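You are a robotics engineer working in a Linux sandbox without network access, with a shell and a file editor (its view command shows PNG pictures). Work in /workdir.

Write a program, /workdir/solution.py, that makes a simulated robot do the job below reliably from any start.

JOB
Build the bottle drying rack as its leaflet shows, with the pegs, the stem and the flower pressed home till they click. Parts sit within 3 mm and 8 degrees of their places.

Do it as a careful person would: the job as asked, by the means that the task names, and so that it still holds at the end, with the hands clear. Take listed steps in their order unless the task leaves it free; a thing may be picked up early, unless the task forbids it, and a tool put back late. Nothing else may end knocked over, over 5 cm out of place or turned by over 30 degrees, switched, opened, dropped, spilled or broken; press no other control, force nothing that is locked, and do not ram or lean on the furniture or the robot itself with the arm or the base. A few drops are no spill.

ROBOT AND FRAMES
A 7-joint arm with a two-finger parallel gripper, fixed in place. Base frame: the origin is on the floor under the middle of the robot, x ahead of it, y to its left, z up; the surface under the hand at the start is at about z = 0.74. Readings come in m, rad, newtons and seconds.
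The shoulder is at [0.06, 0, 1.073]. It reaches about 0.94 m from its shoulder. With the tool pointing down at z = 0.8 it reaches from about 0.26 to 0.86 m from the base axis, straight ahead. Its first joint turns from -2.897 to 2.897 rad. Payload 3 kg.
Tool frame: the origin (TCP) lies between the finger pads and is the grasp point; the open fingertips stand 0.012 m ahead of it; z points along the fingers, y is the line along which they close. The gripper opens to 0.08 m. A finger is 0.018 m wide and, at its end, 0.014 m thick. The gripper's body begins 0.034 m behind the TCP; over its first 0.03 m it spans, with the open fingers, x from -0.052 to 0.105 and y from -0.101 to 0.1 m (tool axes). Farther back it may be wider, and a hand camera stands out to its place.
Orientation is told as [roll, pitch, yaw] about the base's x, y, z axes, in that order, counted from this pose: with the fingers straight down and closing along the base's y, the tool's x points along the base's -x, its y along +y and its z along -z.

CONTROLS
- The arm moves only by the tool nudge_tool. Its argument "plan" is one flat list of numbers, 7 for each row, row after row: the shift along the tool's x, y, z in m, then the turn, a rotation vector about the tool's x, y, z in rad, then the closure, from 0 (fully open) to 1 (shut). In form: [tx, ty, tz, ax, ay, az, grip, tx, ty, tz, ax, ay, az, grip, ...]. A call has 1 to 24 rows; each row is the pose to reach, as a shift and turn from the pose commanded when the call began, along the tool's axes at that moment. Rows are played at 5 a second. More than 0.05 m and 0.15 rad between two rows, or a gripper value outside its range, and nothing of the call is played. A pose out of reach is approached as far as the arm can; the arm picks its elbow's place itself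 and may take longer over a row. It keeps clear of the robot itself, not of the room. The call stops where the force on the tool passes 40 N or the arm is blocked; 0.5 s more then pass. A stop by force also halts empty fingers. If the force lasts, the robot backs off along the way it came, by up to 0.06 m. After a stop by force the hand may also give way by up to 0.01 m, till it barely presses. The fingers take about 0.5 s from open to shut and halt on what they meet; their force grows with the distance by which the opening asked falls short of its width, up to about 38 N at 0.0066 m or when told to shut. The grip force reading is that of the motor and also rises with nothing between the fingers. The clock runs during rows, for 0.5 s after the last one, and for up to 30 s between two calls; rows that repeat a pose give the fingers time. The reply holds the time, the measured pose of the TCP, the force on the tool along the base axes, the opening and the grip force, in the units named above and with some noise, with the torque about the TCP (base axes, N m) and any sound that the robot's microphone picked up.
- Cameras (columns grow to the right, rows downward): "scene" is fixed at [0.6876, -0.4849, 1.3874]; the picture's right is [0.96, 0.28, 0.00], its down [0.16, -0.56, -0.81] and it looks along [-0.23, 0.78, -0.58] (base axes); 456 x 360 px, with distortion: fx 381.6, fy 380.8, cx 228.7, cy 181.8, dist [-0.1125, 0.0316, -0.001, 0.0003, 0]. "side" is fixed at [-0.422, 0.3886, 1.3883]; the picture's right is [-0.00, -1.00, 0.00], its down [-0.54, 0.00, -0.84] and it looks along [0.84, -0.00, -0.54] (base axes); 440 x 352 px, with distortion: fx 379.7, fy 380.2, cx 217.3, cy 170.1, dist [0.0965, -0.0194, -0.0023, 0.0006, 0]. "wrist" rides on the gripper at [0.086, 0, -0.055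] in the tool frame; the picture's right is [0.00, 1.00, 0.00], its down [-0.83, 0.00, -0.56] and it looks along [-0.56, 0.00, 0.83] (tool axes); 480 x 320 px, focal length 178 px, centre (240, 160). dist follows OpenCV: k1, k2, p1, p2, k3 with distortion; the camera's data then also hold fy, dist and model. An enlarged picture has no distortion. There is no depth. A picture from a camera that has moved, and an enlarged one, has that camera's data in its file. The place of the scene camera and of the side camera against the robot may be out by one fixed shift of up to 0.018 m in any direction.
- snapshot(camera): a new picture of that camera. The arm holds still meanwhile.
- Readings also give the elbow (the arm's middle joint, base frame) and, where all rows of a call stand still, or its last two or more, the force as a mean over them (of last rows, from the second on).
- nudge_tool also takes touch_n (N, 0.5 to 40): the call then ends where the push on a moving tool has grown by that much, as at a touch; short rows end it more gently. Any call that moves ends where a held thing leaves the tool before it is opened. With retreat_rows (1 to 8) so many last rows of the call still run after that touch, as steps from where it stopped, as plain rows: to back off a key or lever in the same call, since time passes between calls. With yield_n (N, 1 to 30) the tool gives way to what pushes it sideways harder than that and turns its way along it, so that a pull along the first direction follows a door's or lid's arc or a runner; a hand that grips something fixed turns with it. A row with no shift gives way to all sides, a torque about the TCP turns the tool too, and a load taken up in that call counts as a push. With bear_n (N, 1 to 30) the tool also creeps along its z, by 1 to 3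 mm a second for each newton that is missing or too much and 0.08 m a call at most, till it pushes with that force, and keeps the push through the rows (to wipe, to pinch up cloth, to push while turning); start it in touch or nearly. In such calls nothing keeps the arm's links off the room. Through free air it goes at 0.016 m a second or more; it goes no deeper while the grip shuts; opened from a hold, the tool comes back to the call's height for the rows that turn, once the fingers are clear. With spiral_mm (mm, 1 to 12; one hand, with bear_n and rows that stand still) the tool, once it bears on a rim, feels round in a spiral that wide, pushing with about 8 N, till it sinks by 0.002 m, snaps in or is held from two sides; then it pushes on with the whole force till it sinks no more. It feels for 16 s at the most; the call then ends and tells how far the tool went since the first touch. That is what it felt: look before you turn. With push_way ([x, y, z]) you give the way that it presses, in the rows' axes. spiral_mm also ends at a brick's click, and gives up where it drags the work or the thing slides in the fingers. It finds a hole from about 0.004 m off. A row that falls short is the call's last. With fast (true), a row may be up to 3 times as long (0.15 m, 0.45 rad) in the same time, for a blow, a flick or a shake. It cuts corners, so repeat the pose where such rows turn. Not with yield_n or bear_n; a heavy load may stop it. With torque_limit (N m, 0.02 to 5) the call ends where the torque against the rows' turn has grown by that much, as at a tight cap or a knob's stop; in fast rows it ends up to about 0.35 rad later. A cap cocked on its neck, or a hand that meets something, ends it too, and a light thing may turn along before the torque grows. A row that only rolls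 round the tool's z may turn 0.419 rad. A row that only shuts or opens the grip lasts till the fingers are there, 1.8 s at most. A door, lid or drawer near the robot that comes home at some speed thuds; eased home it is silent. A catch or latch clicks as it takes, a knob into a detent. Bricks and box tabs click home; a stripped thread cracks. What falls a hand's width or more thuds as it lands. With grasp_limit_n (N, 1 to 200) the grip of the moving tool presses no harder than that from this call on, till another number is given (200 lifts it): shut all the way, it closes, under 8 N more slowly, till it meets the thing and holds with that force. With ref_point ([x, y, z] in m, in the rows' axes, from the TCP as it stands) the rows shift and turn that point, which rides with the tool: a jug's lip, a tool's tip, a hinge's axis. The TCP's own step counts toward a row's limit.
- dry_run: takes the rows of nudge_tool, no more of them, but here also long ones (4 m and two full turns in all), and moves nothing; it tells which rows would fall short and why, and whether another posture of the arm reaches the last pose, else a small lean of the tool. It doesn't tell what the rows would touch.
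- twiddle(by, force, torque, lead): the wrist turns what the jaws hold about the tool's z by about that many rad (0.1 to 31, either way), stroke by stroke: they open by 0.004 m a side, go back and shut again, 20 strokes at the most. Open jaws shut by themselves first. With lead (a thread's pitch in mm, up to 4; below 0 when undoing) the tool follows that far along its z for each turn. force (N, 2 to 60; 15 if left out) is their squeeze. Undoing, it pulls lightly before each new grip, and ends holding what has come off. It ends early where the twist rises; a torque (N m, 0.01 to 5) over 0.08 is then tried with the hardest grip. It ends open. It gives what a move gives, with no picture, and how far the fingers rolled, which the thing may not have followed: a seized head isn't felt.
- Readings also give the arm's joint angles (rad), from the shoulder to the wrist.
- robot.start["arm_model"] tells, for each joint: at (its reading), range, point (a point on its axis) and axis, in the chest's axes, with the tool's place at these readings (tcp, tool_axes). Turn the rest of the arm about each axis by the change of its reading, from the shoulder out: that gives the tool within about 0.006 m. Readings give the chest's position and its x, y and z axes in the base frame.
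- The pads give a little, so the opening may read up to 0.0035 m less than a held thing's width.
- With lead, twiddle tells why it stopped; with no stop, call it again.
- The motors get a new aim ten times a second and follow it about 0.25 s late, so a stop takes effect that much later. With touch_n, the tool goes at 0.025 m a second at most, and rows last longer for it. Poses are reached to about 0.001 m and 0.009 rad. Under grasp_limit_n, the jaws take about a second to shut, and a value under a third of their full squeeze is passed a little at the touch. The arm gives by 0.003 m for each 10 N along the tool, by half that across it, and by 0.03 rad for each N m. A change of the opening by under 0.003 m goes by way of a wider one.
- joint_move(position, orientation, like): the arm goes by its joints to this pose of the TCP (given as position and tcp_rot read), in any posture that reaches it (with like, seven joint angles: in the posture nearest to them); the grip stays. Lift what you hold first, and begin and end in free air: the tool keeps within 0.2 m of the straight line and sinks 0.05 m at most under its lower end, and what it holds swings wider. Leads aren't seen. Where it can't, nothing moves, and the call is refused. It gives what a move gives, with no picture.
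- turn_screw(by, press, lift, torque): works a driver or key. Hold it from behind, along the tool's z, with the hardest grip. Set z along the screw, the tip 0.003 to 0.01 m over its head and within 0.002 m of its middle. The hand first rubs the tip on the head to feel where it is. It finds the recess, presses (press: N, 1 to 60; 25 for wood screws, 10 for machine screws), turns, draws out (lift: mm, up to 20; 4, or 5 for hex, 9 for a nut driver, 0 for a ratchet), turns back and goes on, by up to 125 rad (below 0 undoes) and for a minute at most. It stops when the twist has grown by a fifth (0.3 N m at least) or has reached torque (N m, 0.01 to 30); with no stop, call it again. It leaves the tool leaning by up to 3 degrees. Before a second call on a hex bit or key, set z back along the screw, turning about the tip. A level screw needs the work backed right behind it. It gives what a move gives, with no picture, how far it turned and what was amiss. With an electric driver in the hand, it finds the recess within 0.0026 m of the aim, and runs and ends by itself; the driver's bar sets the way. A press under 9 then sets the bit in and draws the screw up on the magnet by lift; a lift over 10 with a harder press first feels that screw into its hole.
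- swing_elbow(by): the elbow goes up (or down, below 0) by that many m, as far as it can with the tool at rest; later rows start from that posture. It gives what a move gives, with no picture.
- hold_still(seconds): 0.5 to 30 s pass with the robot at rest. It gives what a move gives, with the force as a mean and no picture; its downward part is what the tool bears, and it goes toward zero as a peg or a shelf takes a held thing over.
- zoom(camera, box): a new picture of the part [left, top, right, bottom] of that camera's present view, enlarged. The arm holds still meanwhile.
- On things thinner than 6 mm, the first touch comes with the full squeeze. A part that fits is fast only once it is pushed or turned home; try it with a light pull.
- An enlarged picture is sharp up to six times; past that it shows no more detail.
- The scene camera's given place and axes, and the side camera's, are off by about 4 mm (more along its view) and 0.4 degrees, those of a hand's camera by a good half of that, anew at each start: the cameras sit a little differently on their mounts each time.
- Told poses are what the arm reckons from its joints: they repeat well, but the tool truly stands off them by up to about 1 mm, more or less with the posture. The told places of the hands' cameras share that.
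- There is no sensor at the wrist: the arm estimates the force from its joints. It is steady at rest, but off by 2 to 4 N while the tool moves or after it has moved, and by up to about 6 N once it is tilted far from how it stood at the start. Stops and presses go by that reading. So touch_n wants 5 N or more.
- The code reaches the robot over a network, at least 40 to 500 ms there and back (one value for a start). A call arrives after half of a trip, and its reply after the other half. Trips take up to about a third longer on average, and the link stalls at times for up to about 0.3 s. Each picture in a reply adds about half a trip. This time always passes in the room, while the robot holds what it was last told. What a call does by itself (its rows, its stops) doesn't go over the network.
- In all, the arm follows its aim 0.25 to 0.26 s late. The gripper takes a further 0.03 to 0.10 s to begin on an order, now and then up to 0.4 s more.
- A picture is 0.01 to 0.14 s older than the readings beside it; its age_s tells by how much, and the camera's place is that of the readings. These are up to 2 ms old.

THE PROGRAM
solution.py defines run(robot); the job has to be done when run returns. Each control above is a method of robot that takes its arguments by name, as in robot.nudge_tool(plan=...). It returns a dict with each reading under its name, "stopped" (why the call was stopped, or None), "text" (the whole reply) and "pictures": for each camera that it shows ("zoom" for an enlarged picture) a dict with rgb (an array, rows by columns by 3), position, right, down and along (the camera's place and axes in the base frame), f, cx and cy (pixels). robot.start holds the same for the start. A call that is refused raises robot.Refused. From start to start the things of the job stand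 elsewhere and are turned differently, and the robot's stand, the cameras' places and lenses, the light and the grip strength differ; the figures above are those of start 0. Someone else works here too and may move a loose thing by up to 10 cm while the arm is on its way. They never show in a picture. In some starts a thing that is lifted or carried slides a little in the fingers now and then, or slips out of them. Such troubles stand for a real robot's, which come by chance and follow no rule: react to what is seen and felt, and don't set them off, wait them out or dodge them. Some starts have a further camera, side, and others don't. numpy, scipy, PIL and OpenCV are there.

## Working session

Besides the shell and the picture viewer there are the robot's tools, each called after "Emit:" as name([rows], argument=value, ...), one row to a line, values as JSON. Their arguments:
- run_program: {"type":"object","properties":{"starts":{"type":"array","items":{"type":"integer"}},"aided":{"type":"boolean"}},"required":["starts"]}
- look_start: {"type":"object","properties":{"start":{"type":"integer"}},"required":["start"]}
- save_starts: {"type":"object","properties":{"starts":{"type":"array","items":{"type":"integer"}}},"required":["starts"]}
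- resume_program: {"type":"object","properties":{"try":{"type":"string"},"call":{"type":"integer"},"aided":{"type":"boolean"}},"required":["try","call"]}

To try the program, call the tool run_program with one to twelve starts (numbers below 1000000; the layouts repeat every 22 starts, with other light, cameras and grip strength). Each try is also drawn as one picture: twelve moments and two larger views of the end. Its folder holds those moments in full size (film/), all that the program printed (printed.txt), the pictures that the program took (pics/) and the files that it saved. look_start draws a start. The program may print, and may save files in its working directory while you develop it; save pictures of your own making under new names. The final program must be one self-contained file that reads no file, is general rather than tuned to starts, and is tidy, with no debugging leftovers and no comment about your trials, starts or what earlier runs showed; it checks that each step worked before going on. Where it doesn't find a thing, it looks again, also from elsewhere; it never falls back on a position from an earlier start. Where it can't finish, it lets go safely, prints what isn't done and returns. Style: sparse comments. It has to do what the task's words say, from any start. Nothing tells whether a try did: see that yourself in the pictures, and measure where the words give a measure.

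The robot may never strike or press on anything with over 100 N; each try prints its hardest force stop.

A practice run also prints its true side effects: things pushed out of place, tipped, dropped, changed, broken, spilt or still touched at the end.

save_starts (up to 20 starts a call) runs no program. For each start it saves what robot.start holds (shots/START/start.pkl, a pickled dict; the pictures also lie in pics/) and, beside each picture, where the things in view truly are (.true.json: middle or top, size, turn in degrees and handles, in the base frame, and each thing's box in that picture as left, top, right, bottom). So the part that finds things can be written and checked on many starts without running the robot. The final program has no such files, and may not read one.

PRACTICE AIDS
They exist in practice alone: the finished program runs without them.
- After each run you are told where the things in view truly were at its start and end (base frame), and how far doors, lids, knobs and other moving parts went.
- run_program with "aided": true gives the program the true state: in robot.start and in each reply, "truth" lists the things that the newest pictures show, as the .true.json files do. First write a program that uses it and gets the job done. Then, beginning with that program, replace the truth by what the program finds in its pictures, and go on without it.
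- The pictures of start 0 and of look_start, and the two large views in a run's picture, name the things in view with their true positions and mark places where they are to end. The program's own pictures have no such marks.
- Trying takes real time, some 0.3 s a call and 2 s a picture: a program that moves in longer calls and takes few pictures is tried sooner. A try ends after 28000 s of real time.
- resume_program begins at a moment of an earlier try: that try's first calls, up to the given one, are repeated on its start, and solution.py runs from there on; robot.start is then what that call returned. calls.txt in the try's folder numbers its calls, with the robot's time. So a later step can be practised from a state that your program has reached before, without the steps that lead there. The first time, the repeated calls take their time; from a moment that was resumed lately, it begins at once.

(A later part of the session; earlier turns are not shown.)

```bash
cd /workdir && ls && wc -l src/* && cat build.sh && cat src/a_geometry.py
```

```text
__pycache__
build.sh
calib.pkl
core.py
dv.py
exp
explib.py
geo.py
keys.pkl
l7.pkl
mont.py
old
pics
replay.py
runs
sh2.sh
shots
show.sh
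solution.py
src
start0
t_ax.py
t_base.py
t_base2.py
t_cache.py
t_cal.py
t_carve.py
t_chg.py
t_col.py
t_end.py
t_ex.py
t_ex2.py
t_hoop.py
t_l7.py
t_l7b.py
t_leaf.py
t_lie.py
t_o.py
t_plan.py
t_plan2.py
t_plan3.py
t_scan.py
t_slide.py
t_trace.py
t_tw.py
tr.py
truth_all.py
v
x_base.npy
x_hoop.py
x_plans.py
  363 src/a_geometry.py
  314 src/b_vision.py
  159 src/c_arm.py
  234 src/d_scene.py
  186 src/e_plan.py
  375 src/f_task.py
  229 src/z_dev.py
 1860 total
#!/bin/bash
cd /workdir; cat src/[a-f]_*.py > core.py
if [ "$1" = final ]; then cp core.py solution.py; elif [ "$1" = dev ]; then cat core.py src/z_dev.py > solution.py; echo -e "$2" >> solution.py; fi
python3 -m py_compile solution.py core.py
"""Builds the bottle drying rack, guided by the hand camera and by touch."""
import contextlib
import copy
import functools
import itertools

import cv2
import numpy as np
from scipy import ndimage
from scipy.spatial import cKDTree
from scipy.spatial.transform import Rotation

norm, inv = np.linalg.norm, np.linalg.inv
X, Y, UP = np.eye(3)
TABLE = 0.74
TURN = 2 * np.pi
rng = np.random.default_rng(0)


# ---------------------------------------------------------------- poses

def unit(v):
    return v / np.maximum(norm(v, axis=-1, keepdims=True), 1e-12)


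def ramp(x, low, high):
    return np.clip((x - low) / (high - low), 0, 1)


def wrap(angle):
    return (angle + np.pi) % TURN - np.pi


def rot(v):
    return Rotation.from_rotvec(v).as_matrix()


def rotvec(R):
    return Rotation.from_matrix(R).as_rotvec()


def pose(R=np.eye(3), p=(0, 0, 0)):
    T = np.eye(4)
    T[:3, :3], T[:3, 3] = R, p
    return T


def shift(v):
    return pose(p=v)


def spin(angle, axis=UP):
    return pose(rot(axis * angle))


def raised(T, height):
    return shift(UP * height) @ T


def backed(tool, distance):
    return tool @ shift(-UP * distance)


def twist(x):
    return pose(rot(x[3:6]), x[:3])


def apply(T, points):
    return points @ T[:3, :3].T + T[:3, 3]


def heading(v):
    return np.arctan2(v[1], v[0])


def lean(T):
    return np.arccos(np.clip(T[2, 2], -1, 1))


def circle(angles):
    return np.stack([np.cos(angles), np.sin(angles), np.zeros_like(angles)], -1)


def grid(low, high, step):
    axes = [np.arange(a, b + 1e-9, step) for a, b in zip(low, high)]
    return np.stack(np.meshgrid(*axes, indexing='ij'), -1).reshape(-1, len(axes))


def thin(points, count):
    return points[rng.permutation(len(points))[:count]]


def near(points, centre, radius):
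    return points[norm(points[:, :2] - centre[:2], axis=1) < radius]


def joined(clouds):
    return np.concatenate([np.zeros((0, 3)), *clouds])


def pointing_down(point, yaw=0., pitch=0.):
    """Tool pose; the camera looks along the yaw, and a positive pitch raises it."""
    return pose(rot(UP * yaw) @ rot(Y * (np.pi + pitch)), point)


# ---------------------------------------------------------------- shapes
# An outline is a list of (points, tangents, outward normals) as seen from an eye.

def flanks(a, b, radius, eye):
    axis = unit(b - a)
    toward = eye - a - axis * ((eye - a) @ axis)
    sine = min(radius / max(norm(toward), 1e-9), 0.999)
    count = int(np.clip(norm(b - a) / 0.003, 2, 20))
    line = a + np.outer((np.arange(count) + 0.5) / count, b - a)
    sides = [unit(toward) * sine + side * np.cross(axis, unit(toward)) * np.sqrt(1 - sine ** 2)
             for side in (1, -1)]
    return [(line + radius * n, np.tile(axis, (count, 1)), np.tile(n, (count, 1))) for n in sides]


class Rod:
    def __init__(self, a, b, radius):
        self.a, self.b, self.radius = np.array(a, float), np.array(b, float), radius

    def distance(self, points, hollow=False):
        along = self.b - self.a
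        t = np.clip((points - self.a) @ along / (along @ along), 0, 1)
        return norm(points - self.a - t[..., None] * along, axis=-1) - self.radius

    def outline(self, eye):
        return flanks(self.a, self.b, self.radius, eye)


class Tube:
    def __init__(self, low, high, radius, bore=0., chamfer=0., at=(0, 0)):
        self.a, self.b = np.r_[at, low], np.r_[at, high]
        self.radius, self.bore, self.chamfer = radius, bore, chamfer

    def distance(self, points, hollow=False):
        r = norm(points[..., :2] - self.a[:2], axis=-1)
        across = r - self.radius
        if hollow and self.bore:
            across = np.maximum(across, self.bore + self.chamfer - r)
        return np.maximum(across, np.maximum(self.a[2] - points[..., 2], points[..., 2] - self.b[2]))

    def outline(self, eye):
        out = circle(np.linspace(0, TURN, 20 if self.radius < 0.02 else 48, endpoint=False))
        along = np.cross(UP, out)
        curves = flanks(self.a, self.b, self.radius, eye)
        for end, inward in ((self.a, UP), (self.b, -UP)):
            curves.append((end + self.radius * out, along, out))
            if self.bore and (end - eye) @ inward > 0:
                curves.append((end + inward * self.chamfer + self.bore * out, along, -out))
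        return curves


class Egg:
    def __init__(self, centre, radii, yaw=0.):
        self.centre, self.axes = np.array(centre, float), rot(UP * yaw) * radii
        self.inverse = inv(self.axes)

    def distance(self, points, hollow=False):
        q = (points - self.centre) @ self.inverse.T
        return (norm(q, axis=-1) - 1) / np.maximum(norm(unit(q) @ self.inverse, axis=-1), 100)

    def outline(self, eye):
        w = self.inverse @ (eye - self.centre)
        u = unit(np.cross(w, [0.3, 0.9, 0.1]))
        basis = np.array([u, np.cross(unit(w), u), unit(w)])
        out = circle(np.linspace(0, TURN, 20, endpoint=False))
        sine = min(1 / norm(w), 0.999)
        q = (out * np.sqrt(1 - sine ** 2) + UP * sine) @ basis
        along = np.cross(UP, out) @ basis
        return [(self.centre + q @ self.axes.T, unit(along @ self.axes.T), unit(q @ self.inverse))]


PINK, GREEN, YELLOW, PALE, BRIGHT = range(5)


class Shape:
    """Coloured solids in the thing's own frame: origin at its foot, z up.

    `fold` is its symmetry about z, 0 for a round thing.
    """

    def __init__(self, name, solids, fold, size):
        self.name, self.solids, self.fold = name, solids, fold
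        self.colour = solids[0][0]
        size = np.array(size)
        step = max(0.002, (np.prod(size + 0.03) / 1e5) ** (1 / 3))
        points = grid(-size * [0.5, 0.5, 0] - 0.016, size * [0.5, 0.5, 1] + 0.016, step)
        points += rng.uniform(-0.5, 0.5, points.shape) * step
        each = np.array([solid.distance(points) for _, solid in solids])
        depth = each.min(0)
        tagged = np.c_[points, np.array([colour for colour, _ in solids])[each.argmin(0)]]
        self.inside = thin(tagged[(depth < -0.0015) & (depth > -0.005)], 100)
        self.around = thin(tagged[(depth > 0.008) & (depth < 0.015) & (points[:, 2] > 0)], 100)
        skin = points[abs(depth) < step / 2]
        self.skin = skin[np.unique(np.round(skin / 0.005), axis=0, return_index=True)[1]]
        self.middle = UP * size[2] / 2
        self.height = size[2]

    def distance(self, points, hollow=False):
        return np.min([solid.distance(points, hollow) for _, solid in self.solids], axis=0)

    def outline(self, eye):
        """Points of the edges that the eye sees, with tangents, normals and colours."""
        curves = [(*curve, np.full(len(curve[0]), colour))
                  for colour, solid in self.solids for curve in solid.outline(eye)]
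        points, along, out, colours = map(np.concatenate, zip(*curves))
        rays = points[:, None] + unit(eye - points)[:, None] * np.r_[0, np.geomspace(6e-4, 0.09, 28)][:, None]
        seen = self.distance(rays, hollow=True).min(1) > -0.0002
        return points[seen], along[seen], out[seen], colours[seen]

    def turns(self, step):
        span = TURN / max(self.fold, 1)
        return np.linspace(0, span, max(1, round(span / step)) if self.fold else 1, endpoint=False)

    def symmetries(self):
        count = self.fold or 36
        return [spin(i * TURN / count) for i in range(count)]

    def attitudes(self, tilts, ways, supports):
        """How it may have fallen, resting at these heights over the table."""
        turned = [spin(way) @ spin(tilt, Y) @ spin(roll) for tilt in tilts for way in ways for roll in self.turns(0.5)]
        return [raised(T, TABLE + support - apply(T, self.skin)[:, 2].min()) for T in turned for support in supports]


def painted(colour, *solids):
    return [(colour, solid) for solid in solids]


def hoop_shape():
    bend = [(0, 0.013 + 0.02 * np.cos(a), 0.052 + 0.02 * np.sin(a)) for a in np.linspace(0, TURN / 4, 5)]
    half = np.array([(0, 0.033, 0.004), *bend])
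    line = np.r_[half, half[::-1] * [1, -1, 1]]
    solids = [Rod(a, b, 0.004) for a, b in zip(line, line[1:])] + [Egg(line[i], 0.004) for i in (0, -1)]
    return Shape('hoop', painted(PINK, *solids), 2, (0.008, 0.074, 0.076))


def peg_shape(name, colour, height):
    ball = UP * (height - 0.007)
    solids = Tube(0, 0.012, 0.0055), Tube(0.012, 0.0155, 0.0095), Rod(UP * 0.019, ball, 0.0062), Egg(ball, 0.007)
    return Shape(name, painted(colour, *solids), 0, (0.019, 0.019, height))


def ring_shape(name, colour, reach):
    solids = [Tube(0, 0.026, 0.0125, 0.0065)]
    for out in circle((np.arange(4) + 0.5) * TURN / 4):
        elbow, tip = out * (reach - 0.008) + UP * 0.014, out * reach + UP * 0.032
        solids += [Rod(out * 0.012 + UP * 0.0076, elbow, 0.0029), Rod(elbow, tip, 0.0029), Egg(tip, 0.0035)]
    return Shape(name, painted(colour, *solids), 4, (1.6 * reach, 1.6 * reach, 0.035))


def flower_shape():
    petals = [Egg(circle(a) * 0.0131 + UP * 0.017, (0.0089, 0.0074, 0.003), a) for a in np.arange(5) * TURN / 5]
    solids = painted(PINK, Tube(0, 0.016, 0.0123), *petals) + painted(YELLOW, Egg(UP * 0.02, (0.008, 0.008, 0.0037)))
    return Shape('flower', solids, 5, (0.044, 0.044, 0.024))


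HOOP_SEATS = [(-0.0165 - 0.03 * i, -0.0485) for i in range(5)]
SHORT_SEATS = [(0.063, y) for y in (-0.065, 0, 0.065)]
TALL_SEATS = [(0.128, y) for y in (-0.065, 0, 0.065)]
STEM_SEAT, POT_SEAT = (-0.107, 0.051), (-0.017, 0.0545)
PLATE, SOCKET_TOP = 0.0198, 0.033


def base_shape():
    def sockets(colour, seats, radius, bore):
        return painted(colour, *[Tube(PLATE, SOCKET_TOP, radius, bore, 0.0015, seat) for seat in seats])

    legs = [(x, y + side) for x, y in HOOP_SEATS for side in (-0.033, 0.033)]
    solids = (sockets(PINK, legs, 0.0082, 0.0044) + sockets(YELLOW, SHORT_SEATS, 0.0098, 0.006)
              + sockets(GREEN, TALL_SEATS, 0.0098, 0.006) + sockets(PALE, [STEM_SEAT], 0.0098, 0.006)
              + painted(PALE, Tube(PLATE, 0.029, 0.0315, 0.0278, 0.0015, POT_SEAT)))
    shape = Shape('base', solids, 1, (0.32, 0.2, SOCKET_TOP))
    shape.skin = np.r_[shape.skin, grid((-0.16, -0.1, PLATE), (0.16, 0.1, PLATE), 0.01)]
    return shape


def pot_shape():
    shape = Shape('pot', painted(PALE, Tube(0, 0.08, 0.027, 0.024)), 0, (0.054, 0.054, 0.08))
    out = circle(np.arange(40) * TURN / 40)
    rim, within, without = (np.c_[out * radius + UP * 0.08, np.full(40, BRIGHT)] for radius in (0.0255, 0.017, 0.035))
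    shape.inside = np.r_[shape.inside[:40], rim, rim]
    shape.around = np.r_[shape.around[:40], within, without]
    return shape


BASE = base_shape()
HOOP = hoop_shape()
POT = pot_shape()
SHORT = peg_shape('short peg', YELLOW, 0.084)
TALL = peg_shape('tall peg', GREEN, 0.129)
STEM = Shape('stem', painted(PALE, Tube(0, 0.012, 0.0055), Tube(0.012, 0.084, 0.009), Tube(0.084, 0.188, 0.0058)),
             0, (0.018, 0.018, 0.189))
WIDE = ring_shape('wide ring', GREEN, 0.044)
SLEEVE = Shape('sleeve', painted(PALE, Tube(0, 0.04, 0.0104, 0.0062, 0.001)), 0, (0.021, 0.021, 0.04))
NARROW = ring_shape('narrow ring', YELLOW, 0.033)
FLOWER = flower_shape()


def leaflet_shape():
    def sheet(low, high, step):
        across, up = grid(low, high, step).T
        return np.c_[up * np.sin(0.52), across, 0.006 + up * np.cos(0.52)]

    edge = sheet((-0.21, 0), (0.21, 0.297), 0.003)[[0, 99, -1, -100, 0]]
    shape = Shape('leaflet', painted(PALE, *[Rod(a, b, 0.0005) for a, b in zip(edge, edge[1:])]), 1, (0.3, 0.42, 0.27))
    rim = np.r_[grid((-0.03, -0.21, 0.006), (-0.015, 0.21, 0.006), 0.015),
                sheet((-0.235, 0), (-0.235, 0.1), 0.005), sheet((0.235, 0), (0.235, 0.1), 0.005)]
    face = thin(sheet((-0.2, 0.01), (0.2, 0.16), 0.025), 100)
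    shape.inside, shape.around = (np.c_[points, np.full(len(points), PALE)] for points in (face, rim))
    shape.skin = sheet((-0.21, 0), (0.21, 0.3), 0.012)
    return shape


LEAFLET = leaflet_shape()


class Thing:
    def __init__(self, shape, T):
        self.shape, self.pose = shape, T

    @property
    def skin(self):
        return apply(self.pose, self.shape.skin)

    @property
    def middle(self):
        return apply(self.pose, self.shape.middle)

    @property
    def surroundings(self):
        return self.middle + circle(np.arange(8) * TURN / 8) * (0.035 + 0.6 * self.shape.height)


def box(x, y, z):
    return np.array([x, y, z], float).T


MOUNT = pose(np.array([[0, -0.827, -0.562], [1, 0, 0], [0, -0.562, 0.827]]), (0.086, 0, -0.055))
FINGER = ((0, 0.015), (-0.012, 0.012)), ((0.002, 0.021), (-0.022, -0.01)), ((0.004, 0.028), (-0.036, -0.02))


def hand_boxes(opening):
    """Fingers first, then the body, the camera and the flange, in the tool frame."""
    fingers = [box((-0.0095, 0.0095), sorted(side * (opening / 2 + np.array(y))), z)
               for side in (1, -1) for y, z in FINGER]
    return fingers + [box((-0.023, 0.023), (-0.102, 0.102), (-0.06, -0.034)),
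                      box((-0.032, 0.032), (-0.104, 0.104), (-0.11, -0.055)),
                      box((-0.052, -0.02), (-0.017, 0.017), (-0.11, -0.045)),
                      box((0.066, 0.113), (-0.019, 0.019), (-0.09, -0.043)),
                      box((-0.05, 0.09), (-0.045, 0.045), (-0.16, -0.085))]


def box_distance(boxes, points):
    boxes = np.array(boxes)
    q = np.maximum(boxes[:, 0] - points[..., None, :], points[..., None, :] - boxes[:, 1])
    return (norm(np.maximum(q, 0), axis=-1) + np.minimum(q.max(-1), 0)).min(-1)


def corners(block):
    return block[grid((0, 0, 0), (1, 1, 1), 1).astype(int), np.arange(3)]
```

```bash
cd /workdir && cat src/b_vision.py
```

```text
# ---------------------------------------------------------------- vision

def disc(radius):
    return cv2.getStructuringElement(cv2.MORPH_ELLIPSE, (2 * radius + 1,) * 2)


def peaks(image, apart, count):
    found = np.argwhere((image == ndimage.maximum_filter(image, apart)) & (image > 0.04))
    return sorted(map(tuple, found), key=lambda peak: -image[peak])[:count]


class Camera:
    """What is learnt about the hand camera: its true place on the mount, and its colour cast."""

    def __init__(self, picture):
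        self.f, self.size = picture['f'], np.array(picture['rgb'].shape[1::-1])
        self.mount = np.eye(4)
        self.grey = np.array([1.07, 1, 0.92])

    def box_around(self, points):
        """The part of the picture that holds the points, given in the tool frame."""
        q = apply(inv(MOUNT), points)
        pixels = np.clip(q[:, :2] / np.maximum(q[:, 2:], 0.01) * self.f + self.size / 2, 0, self.size)
        half = self.size / 2 * np.clip(((np.ptp(pixels, axis=0) + 16) / self.size).max(), 1 / 6, 0.98)
        centre = np.clip((pixels.min(0) + pixels.max(0)) / 2, half, self.size - half)
        return [float(x) for x in (*(centre - half), *(centre + half))]


class View:
    def __init__(self, camera, picture, tool, opening):
        self.camera, self.tool = camera, tool
        axes = np.array([picture['right'], picture['down'], picture['along']]).T
        self.told = pose(rot(rotvec(axes)), picture['position'])
        self.f, self.centre = picture['f'], np.array([picture['cx'], picture['cy']]) - 0.5
        self.rgb = np.asarray(picture['rgb'], np.float32)[..., :3]
        lab = cv2.GaussianBlur(cv2.cvtColor(self.rgb / 255, cv2.COLOR_RGB2Lab), (0, 0), 1.)
        self.slopes = np.gradient(lab, axis=1), np.gradient(lab, axis=0)
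        self.paint()
        self.clear = np.ones(self.rgb.shape[:2], np.float32)
        for block in hand_boxes(opening)[:7]:
            pixels = self.project(apply(tool, corners(block + [[-0.002], [0.002]])))[0]
            cv2.fillConvexPoly(self.clear, cv2.convexHull(np.round(pixels).astype(np.int32)), 0)

    def paint(self):
        """How well each pixel matches the parts' colours, a thin bright rim, and the wood or a mat."""
        log = np.log(cv2.GaussianBlur(self.rgb, (0, 0), 0.7) / self.camera.grey.astype(np.float32) + 8)
        a, b = log[..., 0] - log[..., 1], log[..., 1] - log[..., 2]
        pink = ramp(a - b, 0.12, 0.35) * ramp(a, 0.05, 0.2)
        green = ramp(b - a, 0.2, 0.5) * ramp(-a, 0.03, 0.2)
        yellow = ramp(b - 2.2 * a, 0.05, 0.35) * ramp(b, 0.3, 0.6) * ramp(a, -0.2, -0.08)
        pale = ramp(a + b, -0.24, -0.12) * ramp(a + b, 0.42, 0.24) * ramp(abs(a - b), 0.25, 0.12)
        ridge = cv2.morphologyEx(log[..., 1], cv2.MORPH_TOPHAT, disc(3))
        self.colours = np.dstack([pink, green, yellow, pale, cv2.dilate(pale * ramp(ridge, 0.06, 0.2), disc(1))])
        wood = (a + b > 0.3) & (a > 0.03) & (b > a - 0.06) & (yellow < 0.5)
        self.bare = wood | ((a + b < -0.17) & (abs(a - b) < 0.16))

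    @property
    def frame(self):
        return self.told @ self.camera.mount

    def project(self, points, mount=None):
        """Pixels of the points, and how many pixels a metre spans there."""
        q = apply(inv(self.frame if mount is None else self.told @ mount), points)
        scale = self.f / np.maximum(q[..., 2], 0.005)
        return q[..., :2] * scale[..., None] + self.centre, scale

    def without(self, points):
        """The view with the surfaces that the points stand for left out."""
        view = copy.copy(self)
        view.clear = self.clear.copy()
        for pixel, scale in zip(*self.project(points)):
            if scale < self.f / 0.03:
                cv2.circle(view.clear, np.round(pixel).astype(int).tolist(), int(0.004 * scale + 1), 0, -1)
        return view

    def since(self, earlier):
        """The view with colours only where it differs from an earlier one from about the same place."""
        view, table = copy.copy(self), shift(UP * TABLE)
        H = self.homography(table) @ inv(earlier.homography(table))
        before, clear = (cv2.warpPerspective(image, H, self.clear.shape[::-1]) for image in (earlier.rgb, earlier.clear))
        now, then = (np.log(cv2.GaussianBlur(image, (0, 0), 0.8) + 5) for image in (self.rgb, before))
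        now -= np.median(now - then, axis=(0, 1))
        change = np.maximum(now - cv2.dilate(then, disc(1)), cv2.erode(then, disc(1)) - now).max(-1)
        view.colours = self.colours * ramp(change, 0.03, 0.09)[..., None]
        view.clear = self.clear * cv2.erode(clear, disc(2))
        return view

    def sample(self, image, pixels, how=cv2.INTER_LINEAR):
        flat = np.clip(pixels, -50, 3000).reshape(-1, 2).astype(np.float32)
        rows = np.resize(flat, (len(flat) // 256 + 1, 256, 2))
        values = cv2.remap(image, rows, None, how).reshape(-1, *image.shape[2:])
        return values[:len(flat)].reshape(*pixels.shape[:-1], *image.shape[2:])

    def homography(self, plane):
        K = np.array([[self.f, 0, self.centre[0]], [0, self.f, self.centre[1]], [0, 0, 1]])
        return K @ (inv(self.frame) @ plane)[:3, [0, 1, 3]]

    def warp(self, image, plane, size):
        """The image as it falls on a plane, whose pose is scaled to cells."""
        H = self.homography(plane)
        ahead = H[2, 0] * np.arange(size[0]) + H[2, 1] * np.arange(size[1])[:, None] + H[2, 2] > 0.02
        flat = cv2.warpPerspective(image, H, size, flags=cv2.INTER_LINEAR | cv2.WARP_INVERSE_MAP)
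        flat[~ahead] = 0
        return flat


class Volume:
    """For the space over a rectangle of the table: how far the views agree on each colour."""
    STEP, RISE, MARGIN = 0.003, 0.004, 0.26

    def __init__(self, views, centre, size, allowed=True):
        self.views, self.centre, self.size, self.allowed, self.levels = views, centre, size, allowed, {}
        self.cells = tuple(int(side / self.STEP) for side in size)
        self.frame = centre @ shift([-size[0] / 2, -size[1] / 2, -centre[2, 3]])

    def plane(self, height):
        return self.frame @ pose(np.diag([self.STEP, self.STEP, 1]), UP * height)

    def places(self, mask):
        j, i = np.nonzero(mask)
        return apply(self.plane(0), np.c_[i, j, 0 * i])

    def table(self):
        """The cells where the table was seen bare, with the gaps that small things leave filled in."""
        bare = sum(view.warp(cv2.erode(view.bare * view.clear, disc(1)), self.plane(TABLE), self.cells)
                   for view in self.views)
        bare = cv2.morphologyEx(np.uint8(bare > 0.8), cv2.MORPH_OPEN, disc(1))
        patches = ndimage.label(cv2.morphologyEx(bare, cv2.MORPH_CLOSE, disc(3)))[0]
        largest = patches == 1 + np.bincount(patches.ravel(), minlength=2)[1:].argmax()
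        return cv2.morphologyEx(np.uint8(largest), cv2.MORPH_CLOSE, disc(14))

    def clearance(self, points):
        """How far the points are from anything that stands on the table."""
        bare, seen = (sum(view.warp(image(view), self.plane(TABLE), self.cells) for view in self.views)
                      for image in (lambda view: view.bare * view.clear, lambda view: view.clear))
        free = cv2.morphologyEx(np.uint8(bare > 0.7 * seen + 0.1), cv2.MORPH_CLOSE, disc(1))
        return cKDTree(self.places(1 - free)[:, :2]).query(points[:, :2])[0]

    def level(self, k):
        if k not in self.levels:
            plane = self.plane(k * self.RISE)
            total = sum(view.warp(view.colours * view.clear[..., None], plane, self.cells) for view in self.views)
            seen = sum(view.warp(view.clear, plane, self.cells) for view in self.views)
            level = (total / np.maximum(seen, 1.4)[..., None]) ** 2
            pad = round(self.MARGIN / self.STEP)
            self.levels[k] = np.pad(np.uint8(level * 255).transpose(2, 0, 1), ((0, 0), (pad, pad), (pad, pad)))
        return self.levels[k]

    def blobs(self, colour, count):
        """The points where the views agree most on the colour."""
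        pad, layers = round(self.MARGIN / self.STEP), np.arange(1, 30) + round(TABLE / self.RISE)
        stack = np.array([self.level(k)[colour, pad:-pad, pad:-pad] for k in layers], np.float32)
        stack = ndimage.gaussian_filter(stack, (0.7, 1.5, 1.5)) * self.allowed / 255
        best, which = stack.max(0), stack.argmax(0)
        return [apply(self.plane(layers[which[j, i]] * self.RISE), np.array([i, j, 0]))
                for j, i in peaks(best, 15, count)]

    def cover(self, points, T):
        """For each place on the table, the share of the tagged points that meet their colour."""
        total = np.zeros(self.cells[::-1], np.uint16)
        q = apply(T, points[:, :3])
        cells = np.round((q + [self.MARGIN, self.MARGIN, 0]) / [self.STEP, self.STEP, self.RISE]).astype(int)
        for (i, j, k), colour in zip(cells, points[:, 3].astype(int)):
            total += self.level(k)[colour, j:j + self.cells[1], i:i + self.cells[0]]
        return total / (255. * len(points))

    def scan(self, shape, attitudes, count):
        """The best places for the shape in any of the attitudes, as (score, pose)."""
        best, which = np.zeros(self.cells[::-1]), np.zeros(self.cells[::-1], int)
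        for index, T in enumerate(attitudes):
            score = (self.cover(shape.inside, T) - self.cover(shape.around, T)) * self.allowed
            which[score > best] = index
            best = np.maximum(best, score)
        return [(best[j, i], self.frame @ shift([i * self.STEP, j * self.STEP, 0]) @ attitudes[which[j, i]])
                for j, i in peaks(best, 9, count)]


def hidden(points, eye, blockers):
    """Which of the points lie behind the blockers' points, seen from the eye."""
    if not len(blockers):
        return np.zeros(len(points), bool)
    gap, nearest = cKDTree(unit(blockers - eye)).query(unit(points - eye), 6)
    ranges = np.r_[norm(blockers - eye, axis=1), np.inf][nearest]
    return ((gap * ranges < 0.004) & (ranges < norm(points - eye, axis=1)[:, None] - 0.003)).any(1)


def presence(thing, view, blockers):
    """How much of the thing's colour the view shows at its place; 1 if it cannot tell."""
    points, colours = apply(thing.pose, thing.shape.inside[:, :3]), thing.shape.inside[:, 3].astype(int)
    pixels = view.project(points)[0]
    seen = (view.sample(view.clear, pixels) > 0.99) & ~hidden(points, view.frame[:3, 3], blockers)
    match = view.sample(view.colours, pixels)[np.arange(len(points)), colours]
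    return match[seen].mean() if seen.mean() > 0.5 else 1.


class Trace:
    """A shape's outline in one view, with the picture's edges that lie within reach across it."""

    def __init__(self, shape, T, view, mount, reach, blockers):
        self.view = view
        eye = (view.told @ mount)[:3, 3]
        points, along, out, colours = shape.outline(apply(inv(T), eye))
        pixels, scale = view.project(apply(T, points), mount)
        keep = (view.sample(view.clear, pixels) > 0.99) & ~hidden(apply(T, points), eye, blockers)
        self.points, self.pixels, self.scale = points[keep], pixels[keep], scale[keep]
        tangent, outward = (view.project(apply(T, self.points + 1e-4 * d[keep]), mount)[0] - self.pixels
                            for d in (along, out))
        normal = unit(tangent)[:, ::-1] * [1, -1]
        self.normal = normal * np.where((normal * outward).sum(1, keepdims=True) < 0, -1, 1)
        self.gaps, self.weights = self.edges(reach, colours[keep])

    def edges(self, reach, colours):
        view, normal = self.view, self.normal[:, None]
        steps = np.linspace(-1, 1, 49) * np.maximum(reach, 2.5 / self.scale)[:, None]
        pixels = self.pixels[:, None] + normal * (steps * self.scale[:, None])[..., None]
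        gx, gy = (view.sample(slope, pixels, cv2.INTER_CUBIC) for slope in view.slopes)
        nx, ny = normal[..., :1], normal[..., 1:]
        strength = norm(gx * nx + gy * ny, axis=-1) - 0.7 * norm(gy * nx - gx * ny, axis=-1)
        own = view.sample(view.colours, pixels - 2.5 * normal)[np.arange(len(colours)), :, colours]
        peak = (strength >= ndimage.maximum_filter1d(strength, 5, axis=1)) & (strength > 0.25)
        peak[:, [0, -1]] = False
        weight = peak * strength / (abs(strength) + 1.2) * (0.15 + 0.85 * own) * view.sample(view.clear, pixels)
        best = np.argsort(-weight, axis=1)[:, :3]
        return np.take_along_axis(steps, best, 1), np.take_along_axis(weight, best, 1)

    def moved(self, T, mount):
        pixels = self.view.project(apply(T, self.points), mount)[0]
        return ((pixels - self.pixels) * self.normal).sum(1) / self.scale


def align(shape, views, place, size, reaches, blockers=()):
    """Lays the shape's outline on the pictures' edges.

    place(x) gives the shape's pose and the camera's mount; x has a standard normal prior.
    Returns x and the share of the outline that found its edge.
    """
    x = np.zeros(size)
    for reach in reaches:
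        T, mount = place(x)
        traces = [Trace(shape, T, view, mount, reach, blockers) for view in views]
        gaps, weights, scale = (np.concatenate([getattr(t, name) for t in traces])
                                for name in ('gaps', 'weights', 'scale'))
        if len(gaps) < 15:
            return x, 0.
        J = np.array([np.concatenate([t.moved(*place(x + 1e-3 * e)) for t in traces]) for e in np.eye(size)]).T / 1e-3
        noise = np.hypot(0.00015, 0.5 / scale)[:, None]
        step = search(x, J, gaps, weights, reach) if reach > 0.002 else np.zeros(size)
        for width in np.geomspace(reach / 3, reach / 6, 5):
            misfit = gaps - (J @ step)[:, None]
            spread = np.hypot(width, noise)
            match = weights * np.exp(-0.5 * (misfit / spread) ** 2)
            trust = 0.3 * match * match / (match.sum(1, keepdims=True) + 0.05) / spread ** 2
            step = np.linalg.solve(J.T * trust.sum(1) @ J + np.eye(size), J.T @ (trust * gaps).sum(1) - x)
        x = x + step
    return x, (weights * np.exp(-0.5 * (misfit / (2.5 * noise)) ** 2)).max(1).mean()


def search(x, J, gaps, weights, reach):
    """The step that brings most of the outline onto edges, by a random search that narrows."""
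    some = rng.permutation(len(J))[:400]
    J, gaps, weights = (a[some].astype(np.float32) for a in (J, gaps, weights))
    spread = inv(J.T @ J / (len(J) * (0.5 * reach) ** 2) + np.eye(len(x)))
    steps = np.zeros((1, len(x)))
    for width in reach * np.array([0.25, 0.2, 0.15, 0.12, 0.1]):
        noise = rng.multivariate_normal(np.zeros(len(x)), spread, 300)
        steps = np.r_[steps, steps[rng.integers(len(steps), size=300)] + noise]
        misfit = gaps - (steps.astype(np.float32) @ J.T)[..., None]
        score = 100 * (weights * np.exp(-0.5 * (misfit / np.float32(width)) ** 2)).max(2).mean(1)
        steps = steps[np.argsort(0.5 * ((x + steps) ** 2).sum(1) - score)[:20]]
        spread = spread * 0.4
    return steps[0]


def fit(shape, T, views, spread, reach, blockers=(), pivot=None):
    """Refines a pose; spread is its doubt as shift and turn along the pivot's axes."""
    pivot = shift(T[:3, 3]) if pivot is None else pivot
    rest = inv(pivot) @ T

    def place(x):
        return pivot @ twist(x * spread) @ rest, views[0].camera.mount

    x, quality = align(shape, views, place, 6, [reach, reach / 2, 0.001, 0.0007], blockers)
    return place(x)[0], quality


def locate(shape, T, views, spread, blockers=(), pivot=None, free=1):
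    """Like fit, but while the match is poor it searches further and further off along the free axes."""
    spread = np.array(spread)
    best = fit(shape, T, views, spread, 0.003, blockers, pivot)
    for wider, reach in ((2, 0.007), (5, 0.014), (5, 0.024)):
        if best[1] < 0.6:
            rough = fit(shape, T, views, spread * (1 + wider * np.array(free)), reach, blockers, pivot)[0]
            found = fit(shape, rough, views, spread, 0.003, blockers, pivot)
            best = found if found[1] > best[1] + 0.09 else best
    return best


def calibrate(camera, base, views):
    """Finds the base and the camera's true place on its mount together."""
    start, base = camera.mount, shift([*base[:2, 3], TABLE]) @ spin(heading(base[:3, 0]))

    def place(x):
        return (base @ twist(x[:6] * [0.005, 0.005, 0, 0.002, 0.002, 0.03]),
                start @ twist(x[6:] * [0.003, 0.003, 0.003, 0.004, 0.004, 0.004]))

    base, camera.mount = place(align(BASE, views, place, 12, [0.008, 0.005, 0.0025, 0.0012, 0.0008])[0])
    plate = apply(base, grid((0.015, -0.07, PLATE), (0.035, 0.0, PLATE), 0.01))
    greys = np.concatenate([view.sample(view.rgb, view.project(plate)[0]) for view in views])
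    greys = greys[(greys.min(1) > 30) & (greys.max(1) < 250)]
    if len(greys) > 10:
        camera.grey = np.median(greys / greys[:, 1:2], axis=0)
    return base
```

```bash
cd /workdir && cat src/c_arm.py
```

```text
# ---------------------------------------------------------------- arm

SHOULDER = np.array([0.06, 0, 1.073])
DOWN = pointing_down(0)[:3, :3]
WIDEST = 0.08
HIGH = 1.12
NEAREST, FARTHEST = 0.21, 0.71


class Setback(Exception):
    """A step did not go as it should."""


def posture(tool):
    """The tool's tilt, and its yaw counted from the middle of the wrist's range."""
    tilt = unit(np.cross(tool[:3, 2], UP)) * np.arccos(np.clip(-tool[2, 2], -1, 1))
    return tilt, wrap(heading(rot(-tilt) @ -tool[:3, 0]) - heading(tool[:3, 3] - SHOULDER) - TURN / 8)


def links(tool):
    """The wrist and the forearm, from the tool toward the shoulder."""
    axis = tool[:3, 2]
    back = tool[:3, 3] - 0.207 * axis
    left = unit(np.cross(back - SHOULDER, axis))
    wrist = back - 0.088 * np.cross(axis, left)
    elbow = wrist + 0.25 * unit(unit(SHOULDER - wrist) + 0.4 * UP)
    return [Rod(back + 0.06 * axis, back - 0.04 * axis, 0.047), Rod(back, wrist, 0.051),
            Rod(wrist + 0.02 * left, wrist + 0.08 * left, 0.054), Rod(wrist + 0.07 * left, elbow + 0.03 * left, 0.055)]


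def stretch(tool):
    """The way from the shoulder to the wrist."""
    return links(tool)[1].b - SHOULDER


def line(start, goal, step=0.04, swing=0.125):
    """Poses from the start to the goal that keep the wrist within its range."""
    (tilt, yaw), (last_tilt, last_yaw) = posture(start), posture(goal)
    a, b = start[:3, 3], goal[:3, 3]
    turn = abs(last_yaw - yaw) + norm(last_tilt - tilt) + norm((b - a)[:2]) / 0.3
    count = int(np.ceil(max(norm(b - a) / step, turn / swing, 1)))
    path = []
    for t in np.arange(1, count + 1) / count:
        point = a + (b - a) * t
        upright = pointing_down(point, yaw + (last_yaw - yaw) * t + heading(point - SHOULDER) + TURN / 8)
        path.append(pose(rot(tilt + (last_tilt - tilt) * t) @ upright[:3, :3], point))
    return path


class Arm:
    """The robot's controls in terms of poses. `aim` is the pose last commanded."""

    def __init__(self, robot):
        self.robot, self.reading = robot, robot.start
        self.camera = Camera(robot.start['pictures']['wrist'])
        self.aim, self.trust = self.tool, 1
        self.opening = WIDEST
        self.clicked = False

    @property
    def tool(self):
        return pose(Rotation.from_euler('xyz', self.reading['tcp_rot']).as_matrix() @ DOWN, self.reading['position'])

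    @property
    def width(self):
        return self.reading['grip_width']

    @property
    def push(self):
        return self.reading['ft_force'][2]

    def call(self, control, **arguments):
        try:
            reply = getattr(self.robot, control)(**arguments)
        except self.robot.Refused as refusal:
            raise Setback(f'{control} was refused: {refusal}') from None
        self.clicked |= 'snap' in str(reply.get('heard'))
        return reply

    def plan(self, path):
        steps = [inv(self.aim) @ T for T in path]
        return [float(x) for T in steps for x in (*T[:3, 3], *rotvec(T[:3, :3]), 1 - self.opening / WIDEST)]

    def play(self, path, **options):
        """Runs through the poses; returns why it stopped, if it did."""
        for i in range(0, len(path), 24):
            rows = path[i:i + 24]
            self.reading = self.call('nudge_tool', plan=self.plan(rows), **options)
            short = 'out of reach' in self.reading['text'] and norm((self.tool - rows[-1])[:3] * [1, 1, 1, 10]) > 0.02
            if self.reading['stopped'] or short:
                self.aim, self.trust = self.tool, 1
                return self.reading['stopped'] or 'the place is out of reach'
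            self.aim = rows[-1]

    def move(self, *goals, step=0.04):
        """Goes through the goals in straight lines, with a pause at each corner."""
        path = line(self.aim, goals[0], step)
        for goal in goals[1:]:
            if norm(goal - path[-1]) > 1e-4:
                path += [path[-1]] + line(path[-1], goal, step)
        stopped = self.play(path)
        if stopped:
            raise Setback(stopped)
        miss = inv(self.aim) @ self.tool
        self.trust = min(self.trust + 1, 8)
        self.aim = self.aim @ twist(np.r_[miss[:3, 3], rotvec(miss[:3, :3])] / self.trust)

    def lift(self, height, step=0.02):
        self.move(raised(self.aim, height), step=step)

    def rise(self):
        self.lift(max(HIGH - self.aim[2, 3], 0), 0.04)

    def unwind(self):
        """Turning the hand winds up the upper arm, which would end at its stop."""
        if abs(self.reading['joint angles'][2]) > 1.1:
            self.rise()
        joints = self.reading['joint angles']
        if abs(joints[2]) > 1.1:
            like = [heading(self.aim[:3, 3] - SHOULDER), joints[1] * np.cos(joints[2]), 0, joints[3], 0, joints[5],
                    -TURN / 8 - posture(self.aim)[1]]
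            with contextlib.suppress(Setback):
                self.reading = self.call('joint_move', position=self.reading['position'],
                                         orientation=self.reading['tcp_rot'], like=[float(q) for q in like])
                self.aim, self.trust = self.tool, 1

    def feel(self, way, force, step=0.002):
        """Goes slowly by this vector till something is touched; returns the length left."""
        start, trust, count = self.aim, self.trust, int(np.ceil(norm(way) / step))
        if not self.play([shift(way * (i + 1) / count) @ start for i in range(count)], touch_n=force):
            return 0.
        gone = (self.tool - start)[:3, 3] @ unit(way)
        self.aim, self.trust = shift(unit(way) * gone) @ start, min(trust, 3)
        return max(norm(way) - gone, 1e-4)

    def approach(self, goal):
        """Goes gently to the goal; tells whether something was touched on the way."""
        return bool(self.play(line(self.aim, goal, 0.005), touch_n=10))

    def spiral(self, force, width):
        """Feels round for a hole below, and presses into it."""
        down = [float(x) for x in -self.aim[2, :3]]
        self.play([self.aim] * 2, bear_n=force, spiral_mm=width * 1000, push_way=down)
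        self.aim, self.trust = self.tool, 1

    def grip(self, opening):
        self.opening = min(opening, WIDEST)
        self.play([self.aim])

    def look(self, points=None):
        """A picture from the hand, enlarged around the points if there are any."""
        if points is None:
            picture = self.call('snapshot', camera='wrist')['pictures']['wrist']
        else:
            frame = self.camera.box_around(apply(inv(self.tool), points))
            picture = self.call('zoom', camera='wrist', box=frame)['pictures']['zoom']
        return View(self.camera, picture, self.tool, self.width)
```

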